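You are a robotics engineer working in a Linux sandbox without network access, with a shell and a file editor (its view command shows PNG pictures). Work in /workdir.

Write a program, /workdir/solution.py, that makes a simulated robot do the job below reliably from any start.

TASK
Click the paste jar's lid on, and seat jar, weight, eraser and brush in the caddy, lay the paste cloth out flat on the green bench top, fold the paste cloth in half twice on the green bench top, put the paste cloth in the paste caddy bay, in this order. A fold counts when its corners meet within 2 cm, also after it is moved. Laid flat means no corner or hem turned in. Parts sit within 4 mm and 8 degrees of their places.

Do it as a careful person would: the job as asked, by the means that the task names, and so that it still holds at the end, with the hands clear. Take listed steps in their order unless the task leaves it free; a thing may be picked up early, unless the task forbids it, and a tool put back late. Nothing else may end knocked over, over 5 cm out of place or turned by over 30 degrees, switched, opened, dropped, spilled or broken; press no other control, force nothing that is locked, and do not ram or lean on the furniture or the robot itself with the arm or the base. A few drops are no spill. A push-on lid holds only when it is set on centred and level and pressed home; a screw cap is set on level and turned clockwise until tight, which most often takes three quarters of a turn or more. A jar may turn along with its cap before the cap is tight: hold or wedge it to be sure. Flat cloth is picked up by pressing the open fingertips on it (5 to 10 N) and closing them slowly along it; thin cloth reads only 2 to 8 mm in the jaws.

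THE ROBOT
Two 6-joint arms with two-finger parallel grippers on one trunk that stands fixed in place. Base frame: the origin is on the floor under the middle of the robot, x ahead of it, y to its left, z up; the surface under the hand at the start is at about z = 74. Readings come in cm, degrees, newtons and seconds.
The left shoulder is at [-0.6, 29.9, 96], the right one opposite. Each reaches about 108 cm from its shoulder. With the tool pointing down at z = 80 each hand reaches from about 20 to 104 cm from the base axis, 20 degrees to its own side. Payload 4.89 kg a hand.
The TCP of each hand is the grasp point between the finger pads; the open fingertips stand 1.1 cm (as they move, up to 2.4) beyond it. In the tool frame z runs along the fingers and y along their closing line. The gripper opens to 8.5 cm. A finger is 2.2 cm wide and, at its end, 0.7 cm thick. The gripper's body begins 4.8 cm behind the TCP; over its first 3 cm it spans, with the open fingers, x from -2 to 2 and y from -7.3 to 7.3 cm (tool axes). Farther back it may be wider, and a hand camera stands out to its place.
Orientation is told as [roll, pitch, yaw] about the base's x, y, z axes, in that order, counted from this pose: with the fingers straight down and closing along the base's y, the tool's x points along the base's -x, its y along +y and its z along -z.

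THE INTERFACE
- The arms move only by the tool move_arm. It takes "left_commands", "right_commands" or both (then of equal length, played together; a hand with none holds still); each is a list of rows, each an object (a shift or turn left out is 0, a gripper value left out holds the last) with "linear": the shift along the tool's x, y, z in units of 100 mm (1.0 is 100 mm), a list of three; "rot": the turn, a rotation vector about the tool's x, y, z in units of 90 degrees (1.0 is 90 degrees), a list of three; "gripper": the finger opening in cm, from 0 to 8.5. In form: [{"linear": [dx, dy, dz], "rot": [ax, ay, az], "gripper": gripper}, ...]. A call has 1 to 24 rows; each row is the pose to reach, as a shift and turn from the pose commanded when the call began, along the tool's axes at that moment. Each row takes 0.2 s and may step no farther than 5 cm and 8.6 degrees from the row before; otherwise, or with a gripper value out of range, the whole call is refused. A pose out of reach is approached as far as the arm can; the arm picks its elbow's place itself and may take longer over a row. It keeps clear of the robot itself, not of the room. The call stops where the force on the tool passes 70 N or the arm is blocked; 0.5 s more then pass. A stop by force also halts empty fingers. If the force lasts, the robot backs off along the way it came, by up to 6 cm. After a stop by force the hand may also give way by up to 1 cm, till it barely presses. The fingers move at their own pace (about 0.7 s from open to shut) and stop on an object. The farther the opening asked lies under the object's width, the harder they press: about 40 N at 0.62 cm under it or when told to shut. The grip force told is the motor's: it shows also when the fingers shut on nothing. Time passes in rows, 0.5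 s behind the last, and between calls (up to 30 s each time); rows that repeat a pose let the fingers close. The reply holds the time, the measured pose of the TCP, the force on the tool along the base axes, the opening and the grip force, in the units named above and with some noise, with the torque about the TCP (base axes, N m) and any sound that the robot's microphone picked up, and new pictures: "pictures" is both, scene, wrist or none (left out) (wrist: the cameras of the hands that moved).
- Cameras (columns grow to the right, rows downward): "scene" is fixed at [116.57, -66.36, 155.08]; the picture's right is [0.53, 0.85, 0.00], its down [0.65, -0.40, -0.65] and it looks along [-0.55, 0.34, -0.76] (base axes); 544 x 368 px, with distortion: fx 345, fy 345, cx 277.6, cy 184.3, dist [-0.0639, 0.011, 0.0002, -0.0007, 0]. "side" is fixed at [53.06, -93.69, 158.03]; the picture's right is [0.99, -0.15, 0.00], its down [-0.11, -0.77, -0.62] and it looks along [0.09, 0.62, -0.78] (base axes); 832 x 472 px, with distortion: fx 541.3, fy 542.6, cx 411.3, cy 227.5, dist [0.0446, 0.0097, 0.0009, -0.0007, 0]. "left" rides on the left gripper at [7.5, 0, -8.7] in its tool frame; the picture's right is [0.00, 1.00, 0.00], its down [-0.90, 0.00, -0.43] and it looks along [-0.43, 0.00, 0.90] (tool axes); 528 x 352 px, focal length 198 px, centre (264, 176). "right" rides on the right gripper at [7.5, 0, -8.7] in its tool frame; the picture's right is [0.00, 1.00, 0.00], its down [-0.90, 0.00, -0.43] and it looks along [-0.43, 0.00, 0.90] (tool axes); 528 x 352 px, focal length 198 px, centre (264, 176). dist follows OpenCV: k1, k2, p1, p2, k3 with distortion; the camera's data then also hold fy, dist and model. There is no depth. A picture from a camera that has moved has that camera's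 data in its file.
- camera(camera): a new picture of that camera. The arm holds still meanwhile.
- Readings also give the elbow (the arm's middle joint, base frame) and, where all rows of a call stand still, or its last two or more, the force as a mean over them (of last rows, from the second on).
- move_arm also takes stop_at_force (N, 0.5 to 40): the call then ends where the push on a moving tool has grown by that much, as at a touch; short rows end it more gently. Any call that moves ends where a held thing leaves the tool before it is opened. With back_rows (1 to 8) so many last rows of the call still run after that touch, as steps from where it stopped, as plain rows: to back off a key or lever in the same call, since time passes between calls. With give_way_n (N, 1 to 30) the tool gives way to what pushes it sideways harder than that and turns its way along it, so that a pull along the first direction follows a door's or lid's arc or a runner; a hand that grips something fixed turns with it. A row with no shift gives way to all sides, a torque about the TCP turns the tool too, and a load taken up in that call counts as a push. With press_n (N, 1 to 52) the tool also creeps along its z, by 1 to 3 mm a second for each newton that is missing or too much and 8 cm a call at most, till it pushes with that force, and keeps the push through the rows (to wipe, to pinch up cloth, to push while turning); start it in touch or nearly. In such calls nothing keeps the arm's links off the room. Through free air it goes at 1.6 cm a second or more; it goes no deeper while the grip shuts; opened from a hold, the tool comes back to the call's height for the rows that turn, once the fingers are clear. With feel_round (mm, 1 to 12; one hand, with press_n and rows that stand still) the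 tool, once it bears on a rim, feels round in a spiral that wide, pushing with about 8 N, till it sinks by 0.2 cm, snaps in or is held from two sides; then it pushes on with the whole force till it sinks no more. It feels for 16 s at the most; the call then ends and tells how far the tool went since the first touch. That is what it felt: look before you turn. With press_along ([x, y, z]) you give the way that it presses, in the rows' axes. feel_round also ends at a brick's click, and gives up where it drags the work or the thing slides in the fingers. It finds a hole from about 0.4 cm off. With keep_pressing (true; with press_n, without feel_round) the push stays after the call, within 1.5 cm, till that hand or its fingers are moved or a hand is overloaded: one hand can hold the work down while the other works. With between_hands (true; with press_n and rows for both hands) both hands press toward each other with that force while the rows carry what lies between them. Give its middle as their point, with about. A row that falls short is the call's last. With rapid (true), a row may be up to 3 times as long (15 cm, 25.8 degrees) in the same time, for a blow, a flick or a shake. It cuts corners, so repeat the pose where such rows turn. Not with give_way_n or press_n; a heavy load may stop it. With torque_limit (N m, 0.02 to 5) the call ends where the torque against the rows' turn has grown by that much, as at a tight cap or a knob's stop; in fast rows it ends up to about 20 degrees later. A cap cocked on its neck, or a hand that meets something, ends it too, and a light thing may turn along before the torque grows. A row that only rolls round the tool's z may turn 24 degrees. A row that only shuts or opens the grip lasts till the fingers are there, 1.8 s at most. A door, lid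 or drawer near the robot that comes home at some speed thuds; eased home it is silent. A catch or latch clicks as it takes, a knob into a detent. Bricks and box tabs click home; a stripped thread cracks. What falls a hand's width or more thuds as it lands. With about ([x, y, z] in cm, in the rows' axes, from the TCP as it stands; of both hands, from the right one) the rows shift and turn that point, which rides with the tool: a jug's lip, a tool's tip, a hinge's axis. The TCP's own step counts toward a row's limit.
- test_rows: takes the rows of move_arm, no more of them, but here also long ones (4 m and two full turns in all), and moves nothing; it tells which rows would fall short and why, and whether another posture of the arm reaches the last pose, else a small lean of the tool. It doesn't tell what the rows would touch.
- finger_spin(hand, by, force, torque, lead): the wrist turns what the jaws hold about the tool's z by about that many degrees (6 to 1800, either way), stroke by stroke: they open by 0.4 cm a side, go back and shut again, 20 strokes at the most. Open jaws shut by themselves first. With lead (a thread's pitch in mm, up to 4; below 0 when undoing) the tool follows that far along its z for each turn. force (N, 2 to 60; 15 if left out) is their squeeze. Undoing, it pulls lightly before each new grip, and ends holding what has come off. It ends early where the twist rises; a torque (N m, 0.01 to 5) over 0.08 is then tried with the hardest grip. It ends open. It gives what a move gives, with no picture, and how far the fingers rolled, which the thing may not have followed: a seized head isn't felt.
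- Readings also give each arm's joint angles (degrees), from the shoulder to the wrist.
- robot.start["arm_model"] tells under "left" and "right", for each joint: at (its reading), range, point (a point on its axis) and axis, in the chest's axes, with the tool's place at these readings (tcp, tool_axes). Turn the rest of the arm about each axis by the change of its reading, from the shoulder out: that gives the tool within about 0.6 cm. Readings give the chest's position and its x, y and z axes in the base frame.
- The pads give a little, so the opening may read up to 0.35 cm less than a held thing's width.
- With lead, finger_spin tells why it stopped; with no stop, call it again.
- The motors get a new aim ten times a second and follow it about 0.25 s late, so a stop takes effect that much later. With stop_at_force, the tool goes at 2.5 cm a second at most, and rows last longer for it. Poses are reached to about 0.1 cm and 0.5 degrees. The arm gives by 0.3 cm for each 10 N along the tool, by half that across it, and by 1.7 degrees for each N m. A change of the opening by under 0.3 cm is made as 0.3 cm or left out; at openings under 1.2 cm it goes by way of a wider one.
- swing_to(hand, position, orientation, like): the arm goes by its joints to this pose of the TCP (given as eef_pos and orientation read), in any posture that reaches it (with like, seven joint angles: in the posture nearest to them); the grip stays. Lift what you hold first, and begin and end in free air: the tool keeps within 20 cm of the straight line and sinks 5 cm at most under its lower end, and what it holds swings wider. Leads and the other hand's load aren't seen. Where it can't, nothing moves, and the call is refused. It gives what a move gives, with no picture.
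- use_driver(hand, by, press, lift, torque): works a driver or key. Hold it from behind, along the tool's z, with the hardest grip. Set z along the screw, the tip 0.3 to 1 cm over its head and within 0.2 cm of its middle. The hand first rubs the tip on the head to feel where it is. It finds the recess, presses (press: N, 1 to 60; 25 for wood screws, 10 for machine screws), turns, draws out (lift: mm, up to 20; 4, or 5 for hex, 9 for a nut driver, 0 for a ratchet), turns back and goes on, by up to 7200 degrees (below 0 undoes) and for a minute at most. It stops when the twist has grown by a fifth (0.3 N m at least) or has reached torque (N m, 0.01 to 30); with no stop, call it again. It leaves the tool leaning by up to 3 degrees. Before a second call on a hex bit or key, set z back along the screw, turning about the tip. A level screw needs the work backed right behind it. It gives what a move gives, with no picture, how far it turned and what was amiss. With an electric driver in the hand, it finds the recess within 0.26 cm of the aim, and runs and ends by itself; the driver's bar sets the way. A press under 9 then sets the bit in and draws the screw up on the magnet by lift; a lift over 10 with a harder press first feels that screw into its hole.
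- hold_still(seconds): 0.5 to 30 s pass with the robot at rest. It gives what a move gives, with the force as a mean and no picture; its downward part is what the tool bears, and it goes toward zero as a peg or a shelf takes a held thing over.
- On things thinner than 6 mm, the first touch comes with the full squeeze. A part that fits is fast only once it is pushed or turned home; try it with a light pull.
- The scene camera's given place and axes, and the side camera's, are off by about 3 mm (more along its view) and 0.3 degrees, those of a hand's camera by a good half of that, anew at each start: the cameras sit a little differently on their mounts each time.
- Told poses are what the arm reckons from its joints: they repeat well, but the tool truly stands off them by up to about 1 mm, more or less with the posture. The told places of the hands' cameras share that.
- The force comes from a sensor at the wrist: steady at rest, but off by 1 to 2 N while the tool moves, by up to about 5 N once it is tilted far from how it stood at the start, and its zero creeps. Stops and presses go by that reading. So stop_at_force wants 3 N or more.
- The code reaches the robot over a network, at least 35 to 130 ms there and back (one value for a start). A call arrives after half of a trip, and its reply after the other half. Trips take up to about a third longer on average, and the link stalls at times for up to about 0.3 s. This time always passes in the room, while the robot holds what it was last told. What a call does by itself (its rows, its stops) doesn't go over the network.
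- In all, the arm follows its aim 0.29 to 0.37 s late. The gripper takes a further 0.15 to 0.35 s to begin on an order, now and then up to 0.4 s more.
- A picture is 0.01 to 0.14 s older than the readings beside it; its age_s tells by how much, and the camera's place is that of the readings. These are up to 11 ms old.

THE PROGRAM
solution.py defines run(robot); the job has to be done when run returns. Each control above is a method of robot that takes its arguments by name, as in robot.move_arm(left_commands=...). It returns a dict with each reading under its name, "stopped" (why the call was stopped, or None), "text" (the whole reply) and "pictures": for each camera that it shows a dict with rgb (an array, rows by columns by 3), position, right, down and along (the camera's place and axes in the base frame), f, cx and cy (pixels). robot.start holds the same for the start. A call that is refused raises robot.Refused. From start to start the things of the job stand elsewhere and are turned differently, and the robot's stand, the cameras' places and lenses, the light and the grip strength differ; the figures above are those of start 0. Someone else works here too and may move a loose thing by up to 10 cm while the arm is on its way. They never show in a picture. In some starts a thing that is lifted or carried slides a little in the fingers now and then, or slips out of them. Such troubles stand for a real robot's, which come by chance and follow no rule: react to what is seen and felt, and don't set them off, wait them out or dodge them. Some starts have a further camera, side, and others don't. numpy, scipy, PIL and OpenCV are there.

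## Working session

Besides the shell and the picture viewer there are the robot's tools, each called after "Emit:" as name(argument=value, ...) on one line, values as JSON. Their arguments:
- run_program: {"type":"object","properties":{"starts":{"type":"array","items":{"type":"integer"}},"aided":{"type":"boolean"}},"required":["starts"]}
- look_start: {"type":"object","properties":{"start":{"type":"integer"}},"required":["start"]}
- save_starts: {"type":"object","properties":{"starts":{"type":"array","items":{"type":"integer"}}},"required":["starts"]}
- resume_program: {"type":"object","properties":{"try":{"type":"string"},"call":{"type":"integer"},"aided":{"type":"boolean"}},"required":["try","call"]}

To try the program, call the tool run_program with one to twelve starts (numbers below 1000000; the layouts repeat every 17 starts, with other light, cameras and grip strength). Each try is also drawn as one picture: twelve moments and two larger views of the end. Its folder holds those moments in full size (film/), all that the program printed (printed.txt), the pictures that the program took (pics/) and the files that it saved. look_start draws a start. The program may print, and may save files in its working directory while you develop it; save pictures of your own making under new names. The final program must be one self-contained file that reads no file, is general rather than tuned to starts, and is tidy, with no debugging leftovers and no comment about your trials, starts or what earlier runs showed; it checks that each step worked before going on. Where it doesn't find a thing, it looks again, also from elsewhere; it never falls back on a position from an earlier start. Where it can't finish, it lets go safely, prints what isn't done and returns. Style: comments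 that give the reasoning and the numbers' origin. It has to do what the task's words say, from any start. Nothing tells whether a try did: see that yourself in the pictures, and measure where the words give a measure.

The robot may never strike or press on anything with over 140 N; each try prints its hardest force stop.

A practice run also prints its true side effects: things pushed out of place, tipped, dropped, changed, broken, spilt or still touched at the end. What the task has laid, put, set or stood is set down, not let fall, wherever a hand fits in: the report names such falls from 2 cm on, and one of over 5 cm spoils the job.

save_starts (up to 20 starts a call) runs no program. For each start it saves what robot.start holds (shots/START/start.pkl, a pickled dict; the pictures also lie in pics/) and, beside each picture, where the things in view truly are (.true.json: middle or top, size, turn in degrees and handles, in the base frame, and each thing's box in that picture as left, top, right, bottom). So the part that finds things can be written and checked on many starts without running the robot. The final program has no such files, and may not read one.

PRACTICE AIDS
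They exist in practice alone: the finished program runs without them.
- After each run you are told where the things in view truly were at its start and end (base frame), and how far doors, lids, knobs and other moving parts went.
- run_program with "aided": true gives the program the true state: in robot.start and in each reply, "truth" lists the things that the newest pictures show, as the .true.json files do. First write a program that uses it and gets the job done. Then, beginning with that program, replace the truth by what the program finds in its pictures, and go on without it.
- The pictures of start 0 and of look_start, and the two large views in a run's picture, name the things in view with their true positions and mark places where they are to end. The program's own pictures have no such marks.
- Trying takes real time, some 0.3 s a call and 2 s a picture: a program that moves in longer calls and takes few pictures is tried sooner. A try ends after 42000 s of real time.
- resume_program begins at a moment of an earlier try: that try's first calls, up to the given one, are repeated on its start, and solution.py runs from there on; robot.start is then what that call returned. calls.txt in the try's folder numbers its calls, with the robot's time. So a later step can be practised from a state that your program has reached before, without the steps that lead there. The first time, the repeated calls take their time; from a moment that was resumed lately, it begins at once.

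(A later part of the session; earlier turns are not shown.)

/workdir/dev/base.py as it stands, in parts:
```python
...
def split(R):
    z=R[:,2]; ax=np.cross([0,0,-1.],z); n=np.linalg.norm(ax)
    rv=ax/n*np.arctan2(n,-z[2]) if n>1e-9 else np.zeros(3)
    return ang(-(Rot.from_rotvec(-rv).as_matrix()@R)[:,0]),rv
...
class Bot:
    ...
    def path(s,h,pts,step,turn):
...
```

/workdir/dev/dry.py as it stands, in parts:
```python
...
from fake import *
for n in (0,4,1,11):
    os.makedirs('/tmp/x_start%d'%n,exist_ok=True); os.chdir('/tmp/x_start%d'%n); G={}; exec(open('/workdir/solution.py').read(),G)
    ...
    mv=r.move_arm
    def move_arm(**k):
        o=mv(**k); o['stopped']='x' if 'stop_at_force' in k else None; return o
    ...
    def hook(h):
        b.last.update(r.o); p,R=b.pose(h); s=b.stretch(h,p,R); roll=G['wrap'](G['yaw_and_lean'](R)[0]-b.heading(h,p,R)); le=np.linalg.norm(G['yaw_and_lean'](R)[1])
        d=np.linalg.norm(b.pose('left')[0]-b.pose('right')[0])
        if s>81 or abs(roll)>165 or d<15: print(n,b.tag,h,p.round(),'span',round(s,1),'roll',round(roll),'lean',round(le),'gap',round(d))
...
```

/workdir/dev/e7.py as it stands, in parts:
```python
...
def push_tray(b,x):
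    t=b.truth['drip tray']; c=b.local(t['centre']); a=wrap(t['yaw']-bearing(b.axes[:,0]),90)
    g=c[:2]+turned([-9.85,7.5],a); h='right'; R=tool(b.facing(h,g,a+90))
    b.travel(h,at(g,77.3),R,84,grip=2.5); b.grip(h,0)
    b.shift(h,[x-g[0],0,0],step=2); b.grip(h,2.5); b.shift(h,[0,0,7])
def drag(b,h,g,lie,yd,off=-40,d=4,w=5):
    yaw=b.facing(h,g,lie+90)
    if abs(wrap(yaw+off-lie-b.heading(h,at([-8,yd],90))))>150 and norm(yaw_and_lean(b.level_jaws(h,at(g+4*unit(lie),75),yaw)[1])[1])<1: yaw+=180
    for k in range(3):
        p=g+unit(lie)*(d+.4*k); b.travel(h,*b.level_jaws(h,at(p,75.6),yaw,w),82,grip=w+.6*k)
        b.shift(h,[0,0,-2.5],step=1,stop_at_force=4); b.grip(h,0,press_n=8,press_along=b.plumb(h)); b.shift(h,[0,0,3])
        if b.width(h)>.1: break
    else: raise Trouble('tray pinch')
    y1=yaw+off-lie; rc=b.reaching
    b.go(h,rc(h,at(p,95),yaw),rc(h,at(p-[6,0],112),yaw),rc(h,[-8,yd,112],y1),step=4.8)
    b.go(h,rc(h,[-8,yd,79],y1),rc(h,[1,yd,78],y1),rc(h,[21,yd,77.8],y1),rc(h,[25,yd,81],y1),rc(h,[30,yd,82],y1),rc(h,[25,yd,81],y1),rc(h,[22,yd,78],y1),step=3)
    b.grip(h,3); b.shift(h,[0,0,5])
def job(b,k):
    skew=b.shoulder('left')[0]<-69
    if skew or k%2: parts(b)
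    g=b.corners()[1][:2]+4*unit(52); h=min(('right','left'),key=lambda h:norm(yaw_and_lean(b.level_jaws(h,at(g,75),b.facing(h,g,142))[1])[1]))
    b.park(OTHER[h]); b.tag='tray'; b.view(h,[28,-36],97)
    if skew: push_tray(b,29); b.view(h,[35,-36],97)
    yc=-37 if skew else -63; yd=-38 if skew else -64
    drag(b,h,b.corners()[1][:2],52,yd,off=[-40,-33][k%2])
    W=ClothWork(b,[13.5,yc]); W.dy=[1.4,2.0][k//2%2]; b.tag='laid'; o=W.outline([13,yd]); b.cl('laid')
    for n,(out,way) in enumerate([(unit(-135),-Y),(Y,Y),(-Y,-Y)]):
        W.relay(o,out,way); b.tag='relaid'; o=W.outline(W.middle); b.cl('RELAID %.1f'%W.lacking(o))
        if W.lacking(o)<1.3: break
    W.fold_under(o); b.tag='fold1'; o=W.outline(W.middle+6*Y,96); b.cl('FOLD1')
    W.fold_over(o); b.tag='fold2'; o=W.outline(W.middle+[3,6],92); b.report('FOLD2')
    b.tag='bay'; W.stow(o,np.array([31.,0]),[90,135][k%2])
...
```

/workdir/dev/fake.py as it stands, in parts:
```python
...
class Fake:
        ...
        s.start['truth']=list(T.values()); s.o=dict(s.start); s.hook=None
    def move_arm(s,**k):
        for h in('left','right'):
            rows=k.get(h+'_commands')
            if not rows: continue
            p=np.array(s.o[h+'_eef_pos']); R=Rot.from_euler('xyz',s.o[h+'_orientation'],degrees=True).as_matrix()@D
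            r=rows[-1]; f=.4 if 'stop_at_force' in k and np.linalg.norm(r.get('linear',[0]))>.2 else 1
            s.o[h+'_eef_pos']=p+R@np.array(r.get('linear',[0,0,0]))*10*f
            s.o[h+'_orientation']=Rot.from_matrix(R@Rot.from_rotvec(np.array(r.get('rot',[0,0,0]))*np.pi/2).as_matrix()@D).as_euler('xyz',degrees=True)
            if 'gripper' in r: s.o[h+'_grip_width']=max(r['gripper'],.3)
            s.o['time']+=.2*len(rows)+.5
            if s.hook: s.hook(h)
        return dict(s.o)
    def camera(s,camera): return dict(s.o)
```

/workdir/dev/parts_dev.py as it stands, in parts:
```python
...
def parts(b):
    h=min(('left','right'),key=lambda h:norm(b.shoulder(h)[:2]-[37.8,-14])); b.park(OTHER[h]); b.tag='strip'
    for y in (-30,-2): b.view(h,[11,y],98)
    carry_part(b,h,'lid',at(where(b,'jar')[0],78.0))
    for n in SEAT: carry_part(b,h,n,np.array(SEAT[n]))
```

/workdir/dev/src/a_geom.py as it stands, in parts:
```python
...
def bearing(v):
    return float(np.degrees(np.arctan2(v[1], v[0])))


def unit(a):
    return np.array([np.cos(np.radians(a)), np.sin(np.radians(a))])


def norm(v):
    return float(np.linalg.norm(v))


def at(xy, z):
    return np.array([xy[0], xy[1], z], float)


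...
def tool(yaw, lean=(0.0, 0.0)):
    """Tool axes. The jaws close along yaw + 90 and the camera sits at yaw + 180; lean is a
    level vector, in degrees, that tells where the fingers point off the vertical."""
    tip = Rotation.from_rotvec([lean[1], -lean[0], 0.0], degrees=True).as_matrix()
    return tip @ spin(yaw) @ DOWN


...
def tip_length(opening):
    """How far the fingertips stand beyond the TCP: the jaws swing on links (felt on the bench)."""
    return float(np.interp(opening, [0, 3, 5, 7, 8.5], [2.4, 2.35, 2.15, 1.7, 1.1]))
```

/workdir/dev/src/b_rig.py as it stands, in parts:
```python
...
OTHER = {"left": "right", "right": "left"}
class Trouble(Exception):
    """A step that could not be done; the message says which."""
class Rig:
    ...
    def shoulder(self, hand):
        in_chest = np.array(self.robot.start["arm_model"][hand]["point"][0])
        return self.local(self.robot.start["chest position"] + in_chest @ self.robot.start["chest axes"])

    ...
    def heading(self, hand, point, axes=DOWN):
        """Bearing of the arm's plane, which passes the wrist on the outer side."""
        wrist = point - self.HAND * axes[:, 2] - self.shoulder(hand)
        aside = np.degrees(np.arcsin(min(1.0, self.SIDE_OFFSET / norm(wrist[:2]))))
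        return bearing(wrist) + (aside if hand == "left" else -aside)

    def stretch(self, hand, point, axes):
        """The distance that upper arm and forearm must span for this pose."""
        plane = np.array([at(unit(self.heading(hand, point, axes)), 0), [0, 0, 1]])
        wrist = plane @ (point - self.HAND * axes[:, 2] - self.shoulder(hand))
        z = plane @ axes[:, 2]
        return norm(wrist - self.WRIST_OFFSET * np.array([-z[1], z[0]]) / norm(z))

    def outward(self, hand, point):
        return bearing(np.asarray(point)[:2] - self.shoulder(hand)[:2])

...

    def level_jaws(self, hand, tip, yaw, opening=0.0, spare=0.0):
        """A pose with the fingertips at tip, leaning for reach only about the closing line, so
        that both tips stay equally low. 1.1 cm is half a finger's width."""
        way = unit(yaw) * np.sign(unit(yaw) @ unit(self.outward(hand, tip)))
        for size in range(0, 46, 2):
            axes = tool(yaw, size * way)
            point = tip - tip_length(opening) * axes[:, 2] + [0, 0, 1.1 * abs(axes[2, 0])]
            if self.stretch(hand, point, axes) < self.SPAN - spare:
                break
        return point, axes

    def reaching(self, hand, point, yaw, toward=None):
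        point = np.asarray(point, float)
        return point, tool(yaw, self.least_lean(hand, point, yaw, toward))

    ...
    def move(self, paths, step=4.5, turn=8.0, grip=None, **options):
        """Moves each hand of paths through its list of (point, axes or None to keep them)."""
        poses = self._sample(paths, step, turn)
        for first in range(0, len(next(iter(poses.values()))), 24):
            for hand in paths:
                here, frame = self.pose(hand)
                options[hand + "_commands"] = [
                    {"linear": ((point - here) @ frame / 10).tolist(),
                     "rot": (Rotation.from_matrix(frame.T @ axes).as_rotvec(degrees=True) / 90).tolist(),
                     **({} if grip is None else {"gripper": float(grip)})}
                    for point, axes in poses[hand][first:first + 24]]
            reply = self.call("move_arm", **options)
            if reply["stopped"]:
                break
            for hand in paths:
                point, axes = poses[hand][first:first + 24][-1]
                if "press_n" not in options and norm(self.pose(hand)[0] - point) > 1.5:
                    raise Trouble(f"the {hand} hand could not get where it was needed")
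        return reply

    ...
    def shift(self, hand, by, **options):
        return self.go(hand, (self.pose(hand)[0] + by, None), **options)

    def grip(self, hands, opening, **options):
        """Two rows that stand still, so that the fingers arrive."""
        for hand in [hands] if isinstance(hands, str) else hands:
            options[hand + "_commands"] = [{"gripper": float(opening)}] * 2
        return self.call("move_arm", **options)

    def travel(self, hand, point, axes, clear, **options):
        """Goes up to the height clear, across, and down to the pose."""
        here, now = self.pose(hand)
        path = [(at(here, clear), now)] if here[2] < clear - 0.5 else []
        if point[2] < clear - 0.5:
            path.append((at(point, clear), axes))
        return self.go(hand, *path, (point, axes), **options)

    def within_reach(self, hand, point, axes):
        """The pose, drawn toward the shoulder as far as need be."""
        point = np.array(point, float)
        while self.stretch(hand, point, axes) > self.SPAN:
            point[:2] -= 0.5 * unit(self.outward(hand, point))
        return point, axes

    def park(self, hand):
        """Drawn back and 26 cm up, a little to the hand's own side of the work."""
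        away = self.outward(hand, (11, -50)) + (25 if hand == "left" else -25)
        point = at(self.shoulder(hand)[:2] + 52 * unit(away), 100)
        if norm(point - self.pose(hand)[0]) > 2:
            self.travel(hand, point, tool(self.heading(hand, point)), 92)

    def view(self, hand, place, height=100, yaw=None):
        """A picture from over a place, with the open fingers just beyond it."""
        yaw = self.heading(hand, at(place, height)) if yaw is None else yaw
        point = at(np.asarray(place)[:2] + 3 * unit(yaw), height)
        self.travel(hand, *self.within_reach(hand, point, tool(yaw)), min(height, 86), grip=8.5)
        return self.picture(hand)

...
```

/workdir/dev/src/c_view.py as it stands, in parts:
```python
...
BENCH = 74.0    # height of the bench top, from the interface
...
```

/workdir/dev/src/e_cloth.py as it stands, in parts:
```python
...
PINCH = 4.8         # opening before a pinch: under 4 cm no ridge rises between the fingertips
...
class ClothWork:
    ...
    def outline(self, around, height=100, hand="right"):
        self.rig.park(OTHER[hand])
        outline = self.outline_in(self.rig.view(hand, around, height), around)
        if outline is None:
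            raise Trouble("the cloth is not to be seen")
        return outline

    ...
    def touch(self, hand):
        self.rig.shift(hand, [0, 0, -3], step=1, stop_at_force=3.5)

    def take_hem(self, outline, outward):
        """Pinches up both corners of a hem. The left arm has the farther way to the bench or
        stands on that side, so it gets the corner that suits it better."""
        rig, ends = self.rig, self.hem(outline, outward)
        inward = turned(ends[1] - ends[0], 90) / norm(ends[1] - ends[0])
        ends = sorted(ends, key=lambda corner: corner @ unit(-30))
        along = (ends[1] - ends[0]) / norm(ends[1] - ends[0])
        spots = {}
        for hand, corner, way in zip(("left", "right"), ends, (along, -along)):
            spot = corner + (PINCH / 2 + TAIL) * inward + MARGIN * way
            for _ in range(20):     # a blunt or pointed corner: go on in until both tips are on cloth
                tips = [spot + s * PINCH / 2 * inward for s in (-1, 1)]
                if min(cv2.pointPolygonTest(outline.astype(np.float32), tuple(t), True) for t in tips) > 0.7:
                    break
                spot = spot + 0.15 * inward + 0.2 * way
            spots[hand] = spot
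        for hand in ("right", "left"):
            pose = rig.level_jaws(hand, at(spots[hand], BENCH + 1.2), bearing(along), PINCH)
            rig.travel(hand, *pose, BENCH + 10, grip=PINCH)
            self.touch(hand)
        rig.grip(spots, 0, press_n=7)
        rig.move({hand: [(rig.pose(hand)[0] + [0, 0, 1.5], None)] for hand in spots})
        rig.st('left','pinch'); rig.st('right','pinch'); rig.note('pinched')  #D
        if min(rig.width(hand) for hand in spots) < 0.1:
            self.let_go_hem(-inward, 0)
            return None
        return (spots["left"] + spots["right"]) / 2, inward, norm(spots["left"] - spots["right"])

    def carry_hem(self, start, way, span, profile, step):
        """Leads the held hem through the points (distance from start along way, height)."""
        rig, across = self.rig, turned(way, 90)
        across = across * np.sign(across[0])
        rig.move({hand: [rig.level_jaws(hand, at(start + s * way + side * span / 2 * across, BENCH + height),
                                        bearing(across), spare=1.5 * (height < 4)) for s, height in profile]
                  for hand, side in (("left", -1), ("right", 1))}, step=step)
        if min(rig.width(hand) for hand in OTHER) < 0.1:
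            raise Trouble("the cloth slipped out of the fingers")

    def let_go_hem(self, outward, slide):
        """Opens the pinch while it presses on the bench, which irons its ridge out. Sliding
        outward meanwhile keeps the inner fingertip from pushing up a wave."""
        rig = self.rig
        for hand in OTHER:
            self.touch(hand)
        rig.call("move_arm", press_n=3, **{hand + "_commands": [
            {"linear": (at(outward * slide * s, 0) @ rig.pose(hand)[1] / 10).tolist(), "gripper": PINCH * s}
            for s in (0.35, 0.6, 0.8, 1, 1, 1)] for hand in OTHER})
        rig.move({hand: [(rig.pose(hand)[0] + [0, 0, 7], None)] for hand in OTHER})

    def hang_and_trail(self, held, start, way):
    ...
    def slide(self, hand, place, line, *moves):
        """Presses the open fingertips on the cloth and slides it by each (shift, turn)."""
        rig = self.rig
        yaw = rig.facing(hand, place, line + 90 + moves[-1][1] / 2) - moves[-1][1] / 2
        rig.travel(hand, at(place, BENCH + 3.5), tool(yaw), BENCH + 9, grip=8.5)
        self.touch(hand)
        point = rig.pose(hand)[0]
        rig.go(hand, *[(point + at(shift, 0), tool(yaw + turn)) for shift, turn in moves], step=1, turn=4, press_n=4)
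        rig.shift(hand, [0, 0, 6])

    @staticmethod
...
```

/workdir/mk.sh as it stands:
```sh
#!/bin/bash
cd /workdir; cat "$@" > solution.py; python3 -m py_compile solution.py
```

View /workdir/dev/m1.png

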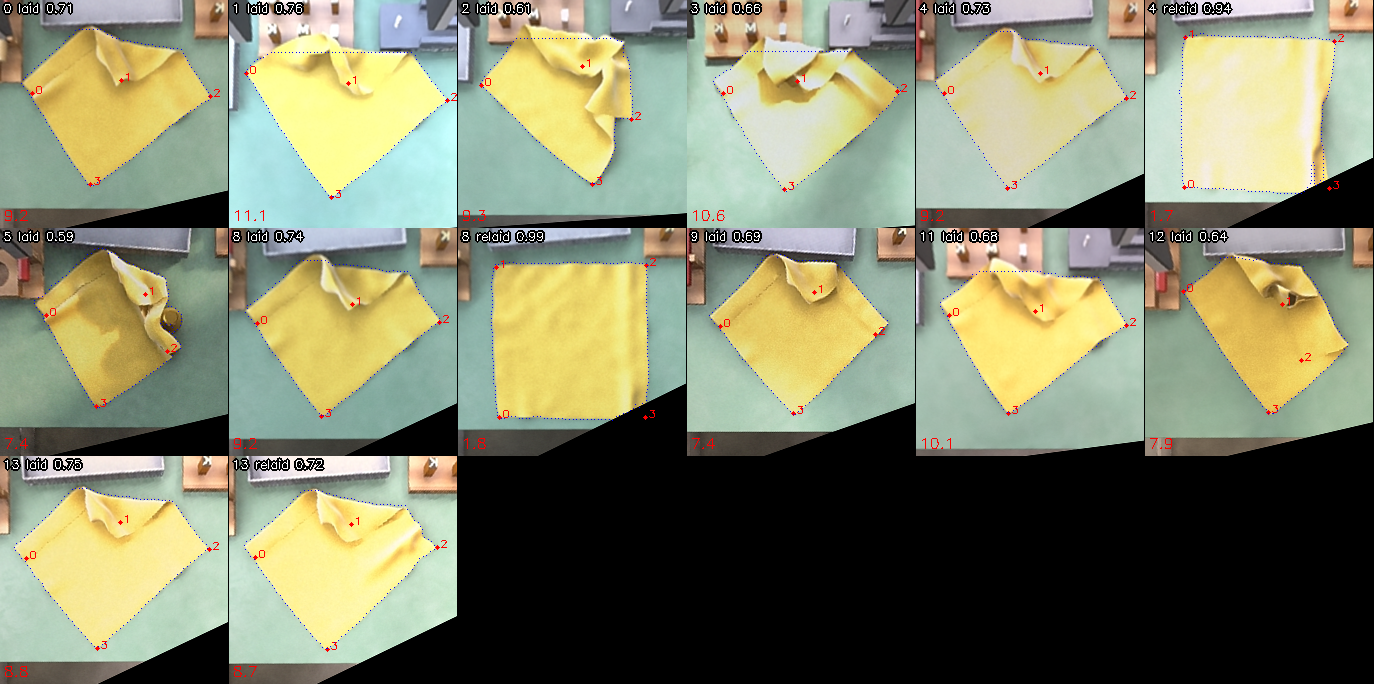

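```bash
cd /workdir && python3 - <<'E'
s=open('dev/src/b_rig.py').read()
a=s.index('    def stretch(self'); b=s.index('    def outward(self')
s=s[:a]+'''    def wrist(self, hand, point, axes):
        """The three wrist joints, from the hand toward the forearm."""
        left = at(unit(self.heading(hand, point, axes) + 90), 0)
        link = np.cross(axes[:, 2], left)
        last = point - self.HAND * axes[:, 2]
        middle = last - self.WRIST_OFFSET * link / norm(link)
        return last, middle, middle + self.SIDE_OFFSET * left * (1 if hand == "left" else -1)

    def stretch(self, hand, point, axes):
        """The distance that upper arm and forearm must span for this pose."""
        return norm(self.wrist(hand, point, axes)[2] - self.shoulder(hand))

    def gap(self, poses):
        """The least distance between the middle lines of the two hands and wrists."""
        lines = []
        for hand, (point, axes) in poses.items():
            joints = [point + axes @ [4, 0, -8.7], point - 4.8 * axes[:, 2], *self.wrist(hand, point, axes)]
            lines.append(np.concatenate([np.linspace(a, b, 8) for a, b in zip(joints, joints[1:])]))
        return np.linalg.norm(lines[0][:, None] - lines[1], axis=-1).min()

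'''+s[b:]
a=s.index('    def level_jaws(self'); b=s.index('    def reaching(self')
s=s[:a]+'''    def level_jaws(self, hand, tip, yaw, opening=0.0, spare=0.0, beside=None):
        """A pose with the fingertips at tip. It leans, for reach and to keep clear of the other
        hand's pose beside it, only about the closing line, so that both tips stay equally low.
        1.1 cm is half a finger's width; the robot refuses gaps under 10.3 cm."""
        way = unit(yaw) * np.sign(unit(yaw) @ unit(self.outward(hand, tip)))
        for size in range(0, 46, 2):
            axes = tool(yaw, size * way)
            point = tip - tip_length(opening) * axes[:, 2] + [0, 0, 1.1 * abs(axes[2, 0])]
            if self.stretch(hand, point, axes) < self.SPAN - spare and (
                    beside is None or self.gap({hand: (point, axes), OTHER[hand]: beside}) > 12):
                break
        return point, axes

    def pair(self, left, right, opening=0.0, spare=0.0):
        """Poses of both hands, fingertips at these places, closing across the line between them."""
        yaw = bearing(right - left)
        pose = self.level_jaws("right", right, yaw, opening, spare)
        return {"right": pose, "left": self.level_jaws("left", left, yaw, opening, spare, pose)}

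'''+s[b:]
s=s.replace('''            if reply["stopped"]:
                break
''','''            if reply["stopped"]:
                if "stop_at_force" in options:
                    break
                raise Trouble(reply["stopped"].split(";")[0])
''')
s=s.replace('''    def park(self, hand):''','''    def rise(self, hands, by, **options):
        """Up, and back toward the shoulder where the arm would run out of reach."""
        return self.move({hand: [self.within_reach(hand, self.pose(hand)[0] + [0, 0, by], self.pose(hand)[1])]
                          for hand in ([hands] if isinstance(hands, str) else hands)}, **options)

    def park(self, hand):''')
s=s.replace('''        path = [(at(here, clear), now)] if here[2] < clear - 0.5 else []
        if point[2] < clear - 0.5:
            path.append((at(point, clear), axes))''','''        path = [self.within_reach(hand, at(here, clear), now)] if here[2] < clear - 0.5 else []
        if point[2] < clear - 0.5:
            path.append(self.within_reach(hand, at(point, clear), axes))''')
s=s.replace('''        """A picture from over a place, with the open fingers just beyond it."""
        yaw = self.heading(hand, at(place, height)) if yaw is None else yaw
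        point = at(np.asarray(place)[:2] + 3 * unit(yaw), height)
''','''        """A picture from over a place; the open fingers then hide nothing near it."""
        point = at(place, height)
        yaw = self.heading(hand, point) if yaw is None else yaw
''')
open('dev/src/b_rig.py','w').write(s)

s=open('dev/src/e_cloth.py').read()
s=s.replace("self.rig.view(hand, around, height), around)","self.rig.view(hand, around, height, 0), around)")
s=s.replace('''        for hand in ("right", "left"):
            pose = rig.level_jaws(hand, at(spots[hand], BENCH + 1.2), bearing(along), PINCH)
            rig.travel(hand, *pose, BENCH + 10, grip=PINCH)
            self.touch(hand)
        rig.grip(spots, 0, press_n=7)
        rig.move({hand: [(rig.pose(hand)[0] + [0, 0, 1.5], None)] for hand in spots})
''','''        for hand, pose in rig.pair(*[at(spot, BENCH + 1.2) for spot in spots.values()], PINCH, 0.5).items():
            rig.travel(hand, *pose, BENCH + 10, grip=PINCH)
            self.touch(hand)
        rig.grip(spots, 0, press_n=7)
        rig.rise(spots, 1.5)
''')
s=s.replace('''        rig.move({hand: [rig.level_jaws(hand, at(start + s * way + side * span / 2 * across, BENCH + height),
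                                        bearing(across), spare=1.5 * (height < 4)) for s, height in profile]
                  for hand, side in (("left", -1), ("right", 1))}, step=step)
''','''        poses = [rig.pair(*[at(start + s * way + side * span / 2 * across, BENCH + height) for side in (-1, 1)],
                          spare=1.0 * (height < 4)) for s, height in profile]
        rig.move({hand: [pose[hand] for pose in poses] for hand in OTHER}, step=step)
''')
s=s.replace("        rig.move({hand: [(rig.pose(hand)[0] + [0, 0, 7], None)] for hand in OTHER})\n","        rig.rise(OTHER, 7)\n")
s=s.replace("        rig.shift(hand, [0, 0, 6])\n","        rig.rise(hand, 6)\n")
open('dev/src/e_cloth.py','w').write(s)

s=open('dev/e7.py').read()
s=s.replace("if skew or k%2: parts(b)","if skew: parts(b)").replace("yc=-37 if skew else -63; yd=-38 if skew else -64","yc=-37 if skew else -61; yd=-38 if skew else -61")
s=s.replace("b.grip(h,3); b.shift(h,[0,0,5])","b.grip(h,3); b.rise(h,5)").replace("b.shift(h,[0,0,7])","b.rise(h,7)").replace("b.shift(h,[0,0,3])","b.rise(h,3)")
open('dev/e7.py','w').write(s)

s=open('dev/dry.py').read()
s=s.replace("for n in (0,4,1,11):","for n in (0,4,5,8,12,13,1,2,3,10,11,9):")
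s=s.replace("d=np.linalg.norm(b.pose('left')[0]-b.pose('right')[0])","d=b.gap({q:b.pose(q) for q in('left','right')})").replace("d<15","d<11")
open('dev/dry.py','w').write(s)
s=open('dev/fake.py').read()
a=s.index("    def move_arm"); b=s.index("    def camera")
s=s[:a]+'''    def move_arm(s,**k):
        H=[h for h in('left','right') if k.get(h+'_commands')]; P={h:(np.array(s.o[h+'_eef_pos']),Rot.from_euler('xyz',s.o[h+'_orientation'],degrees=True).as_matrix()@D) for h in H}
        n=len(k[H[0]+'_commands']); f=.4 if 'stop_at_force' in k and np.linalg.norm(k[H[0]+'_commands'][-1].get('linear',[0]))>.2 else 1
        for i in range(n):
            for h in H:
                p,R=P[h]; r=k[h+'_commands'][i]
                s.o[h+'_eef_pos']=p+R@np.array(r.get('linear',[0,0,0]))*10*f
                s.o[h+'_orientation']=Rot.from_matrix(R@Rot.from_rotvec(np.array(r.get('rot',[0,0,0]))*np.pi/2).as_matrix()@D).as_euler('xyz',degrees=True)
                if 'gripper' in r: s.o[h+'_grip_width']=max(r['gripper'],.3)
            if s.hook:
                for h in H: s.hook(h)
        s.o['time']+=.2*n+.5
        return dict(s.o)
'''+s[b:]
open('dev/fake.py','w').write(s)
E
./mk.sh dev/src/{a_geom,b_rig,c_view,e_cloth,x_dev}.py dev/parts_dev.py dev/e7.py; python dev/dry.py 2>&1 | awk '{k=$1" "$2" "$3; if(c[k]++<2) print}'
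```

```text
0 time 216.1 calls 157
4 time 219.29999999999998 calls 157
5 time 212.49999999999997 calls 157
8 time 216.89999999999998 calls 157
12 time 218.1 calls 157
13 time 219.1 calls 157
1 laid left [  8. -49.  93.] span 69.4 roll 4 lean 5 gap 11
1 laid right [ 22. -56.  93.] span 71.2 roll -36 lean 0 gap 11
1 laid left [  7. -48.  94.] span 68.0 roll 10 lean 6 gap 11
1 laid right [ 22. -53.  94.] span 72.9 roll -32 lean 0 gap 11
1 time 155.20000000000005 calls 97
2 laid left [  8. -49.  93.] span 69.4 roll 4 lean 5 gap 11
2 laid right [ 22. -56.  93.] span 71.2 roll -36 lean 0 gap 11
2 laid left [  7. -48.  94.] span 68.0 roll 10 lean 6 gap 11
2 laid right [ 22. -53.  94.] span 72.8 roll -32 lean 0 gap 11
2 time 158.00000000000003 calls 97
3 laid left [  8. -49.  93.] span 69.4 roll 4 lean 5 gap 11
3 laid right [ 22. -56.  93.] span 71.2 roll -36 lean 0 gap 11
3 laid left [  7. -48.  94.] span 68.0 roll 10 lean 6 gap 11
3 laid right [ 22. -53.  94.] span 72.9 roll -32 lean 0 gap 11
3 time 154.00000000000003 calls 97
10 relaid left [  4. -72.  92.] span 73.7 roll 41 lean 12 gap 11
10 time 156.40000000000003 calls 97
11 time 156.00000000000003 calls 97
9 time 220.70000000000002 calls 157
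```

```bash
cd /workdir && sed -i 's/OTHER\[hand\]: beside}) > 12)/OTHER[hand]: beside}) > 13)/' dev/src/b_rig.py && ./mk.sh dev/src/{a_geom,b_rig,c_view,e_cloth,x_dev}.py dev/parts_dev.py dev/e7.py; python dev/dry.py 2>&1 | awk '{k=$1" "$2" "$3; if(c[k]++<2) print}'
```

```text
0 time 216.1 calls 157
4 time 219.29999999999998 calls 157
5 time 212.49999999999997 calls 157
8 time 216.89999999999998 calls 157
12 time 218.1 calls 157
13 time 219.1 calls 157
1 laid left [  8. -49.  92.] span 69.7 roll 1 lean 5 gap 11
1 laid right [ 22. -57.  92.] span 70.5 roll -38 lean 0 gap 11
1 laid left [  7. -48.  93.] span 68.3 roll 7 lean 7 gap 11
1 laid right [ 22. -54.  93.] span 71.9 roll -34 lean 0 gap 11
1 time 155.40000000000003 calls 97
2 laid left [  8. -49.  92.] span 69.6 roll 1 lean 5 gap 11
2 laid right [ 22. -57.  92.] span 70.5 roll -38 lean 0 gap 11
2 laid left [  7. -48.  93.] span 68.3 roll 7 lean 7 gap 11
2 laid right [ 22. -54.  93.] span 71.9 roll -34 lean 0 gap 11
2 time 158.20000000000005 calls 97
3 laid left [  8. -49.  92.] span 69.7 roll 1 lean 5 gap 11
3 laid right [ 22. -57.  92.] span 70.5 roll -38 lean 0 gap 11
3 laid left [  7. -48.  93.] span 68.3 roll 7 lean 7 gap 11
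3 laid right [ 22. -54.  93.] span 71.9 roll -34 lean 0 gap 11
3 time 154.20000000000005 calls 97
10 time 156.60000000000002 calls 97
11 time 156.00000000000003 calls 97
9 time 220.70000000000002 calls 157
```

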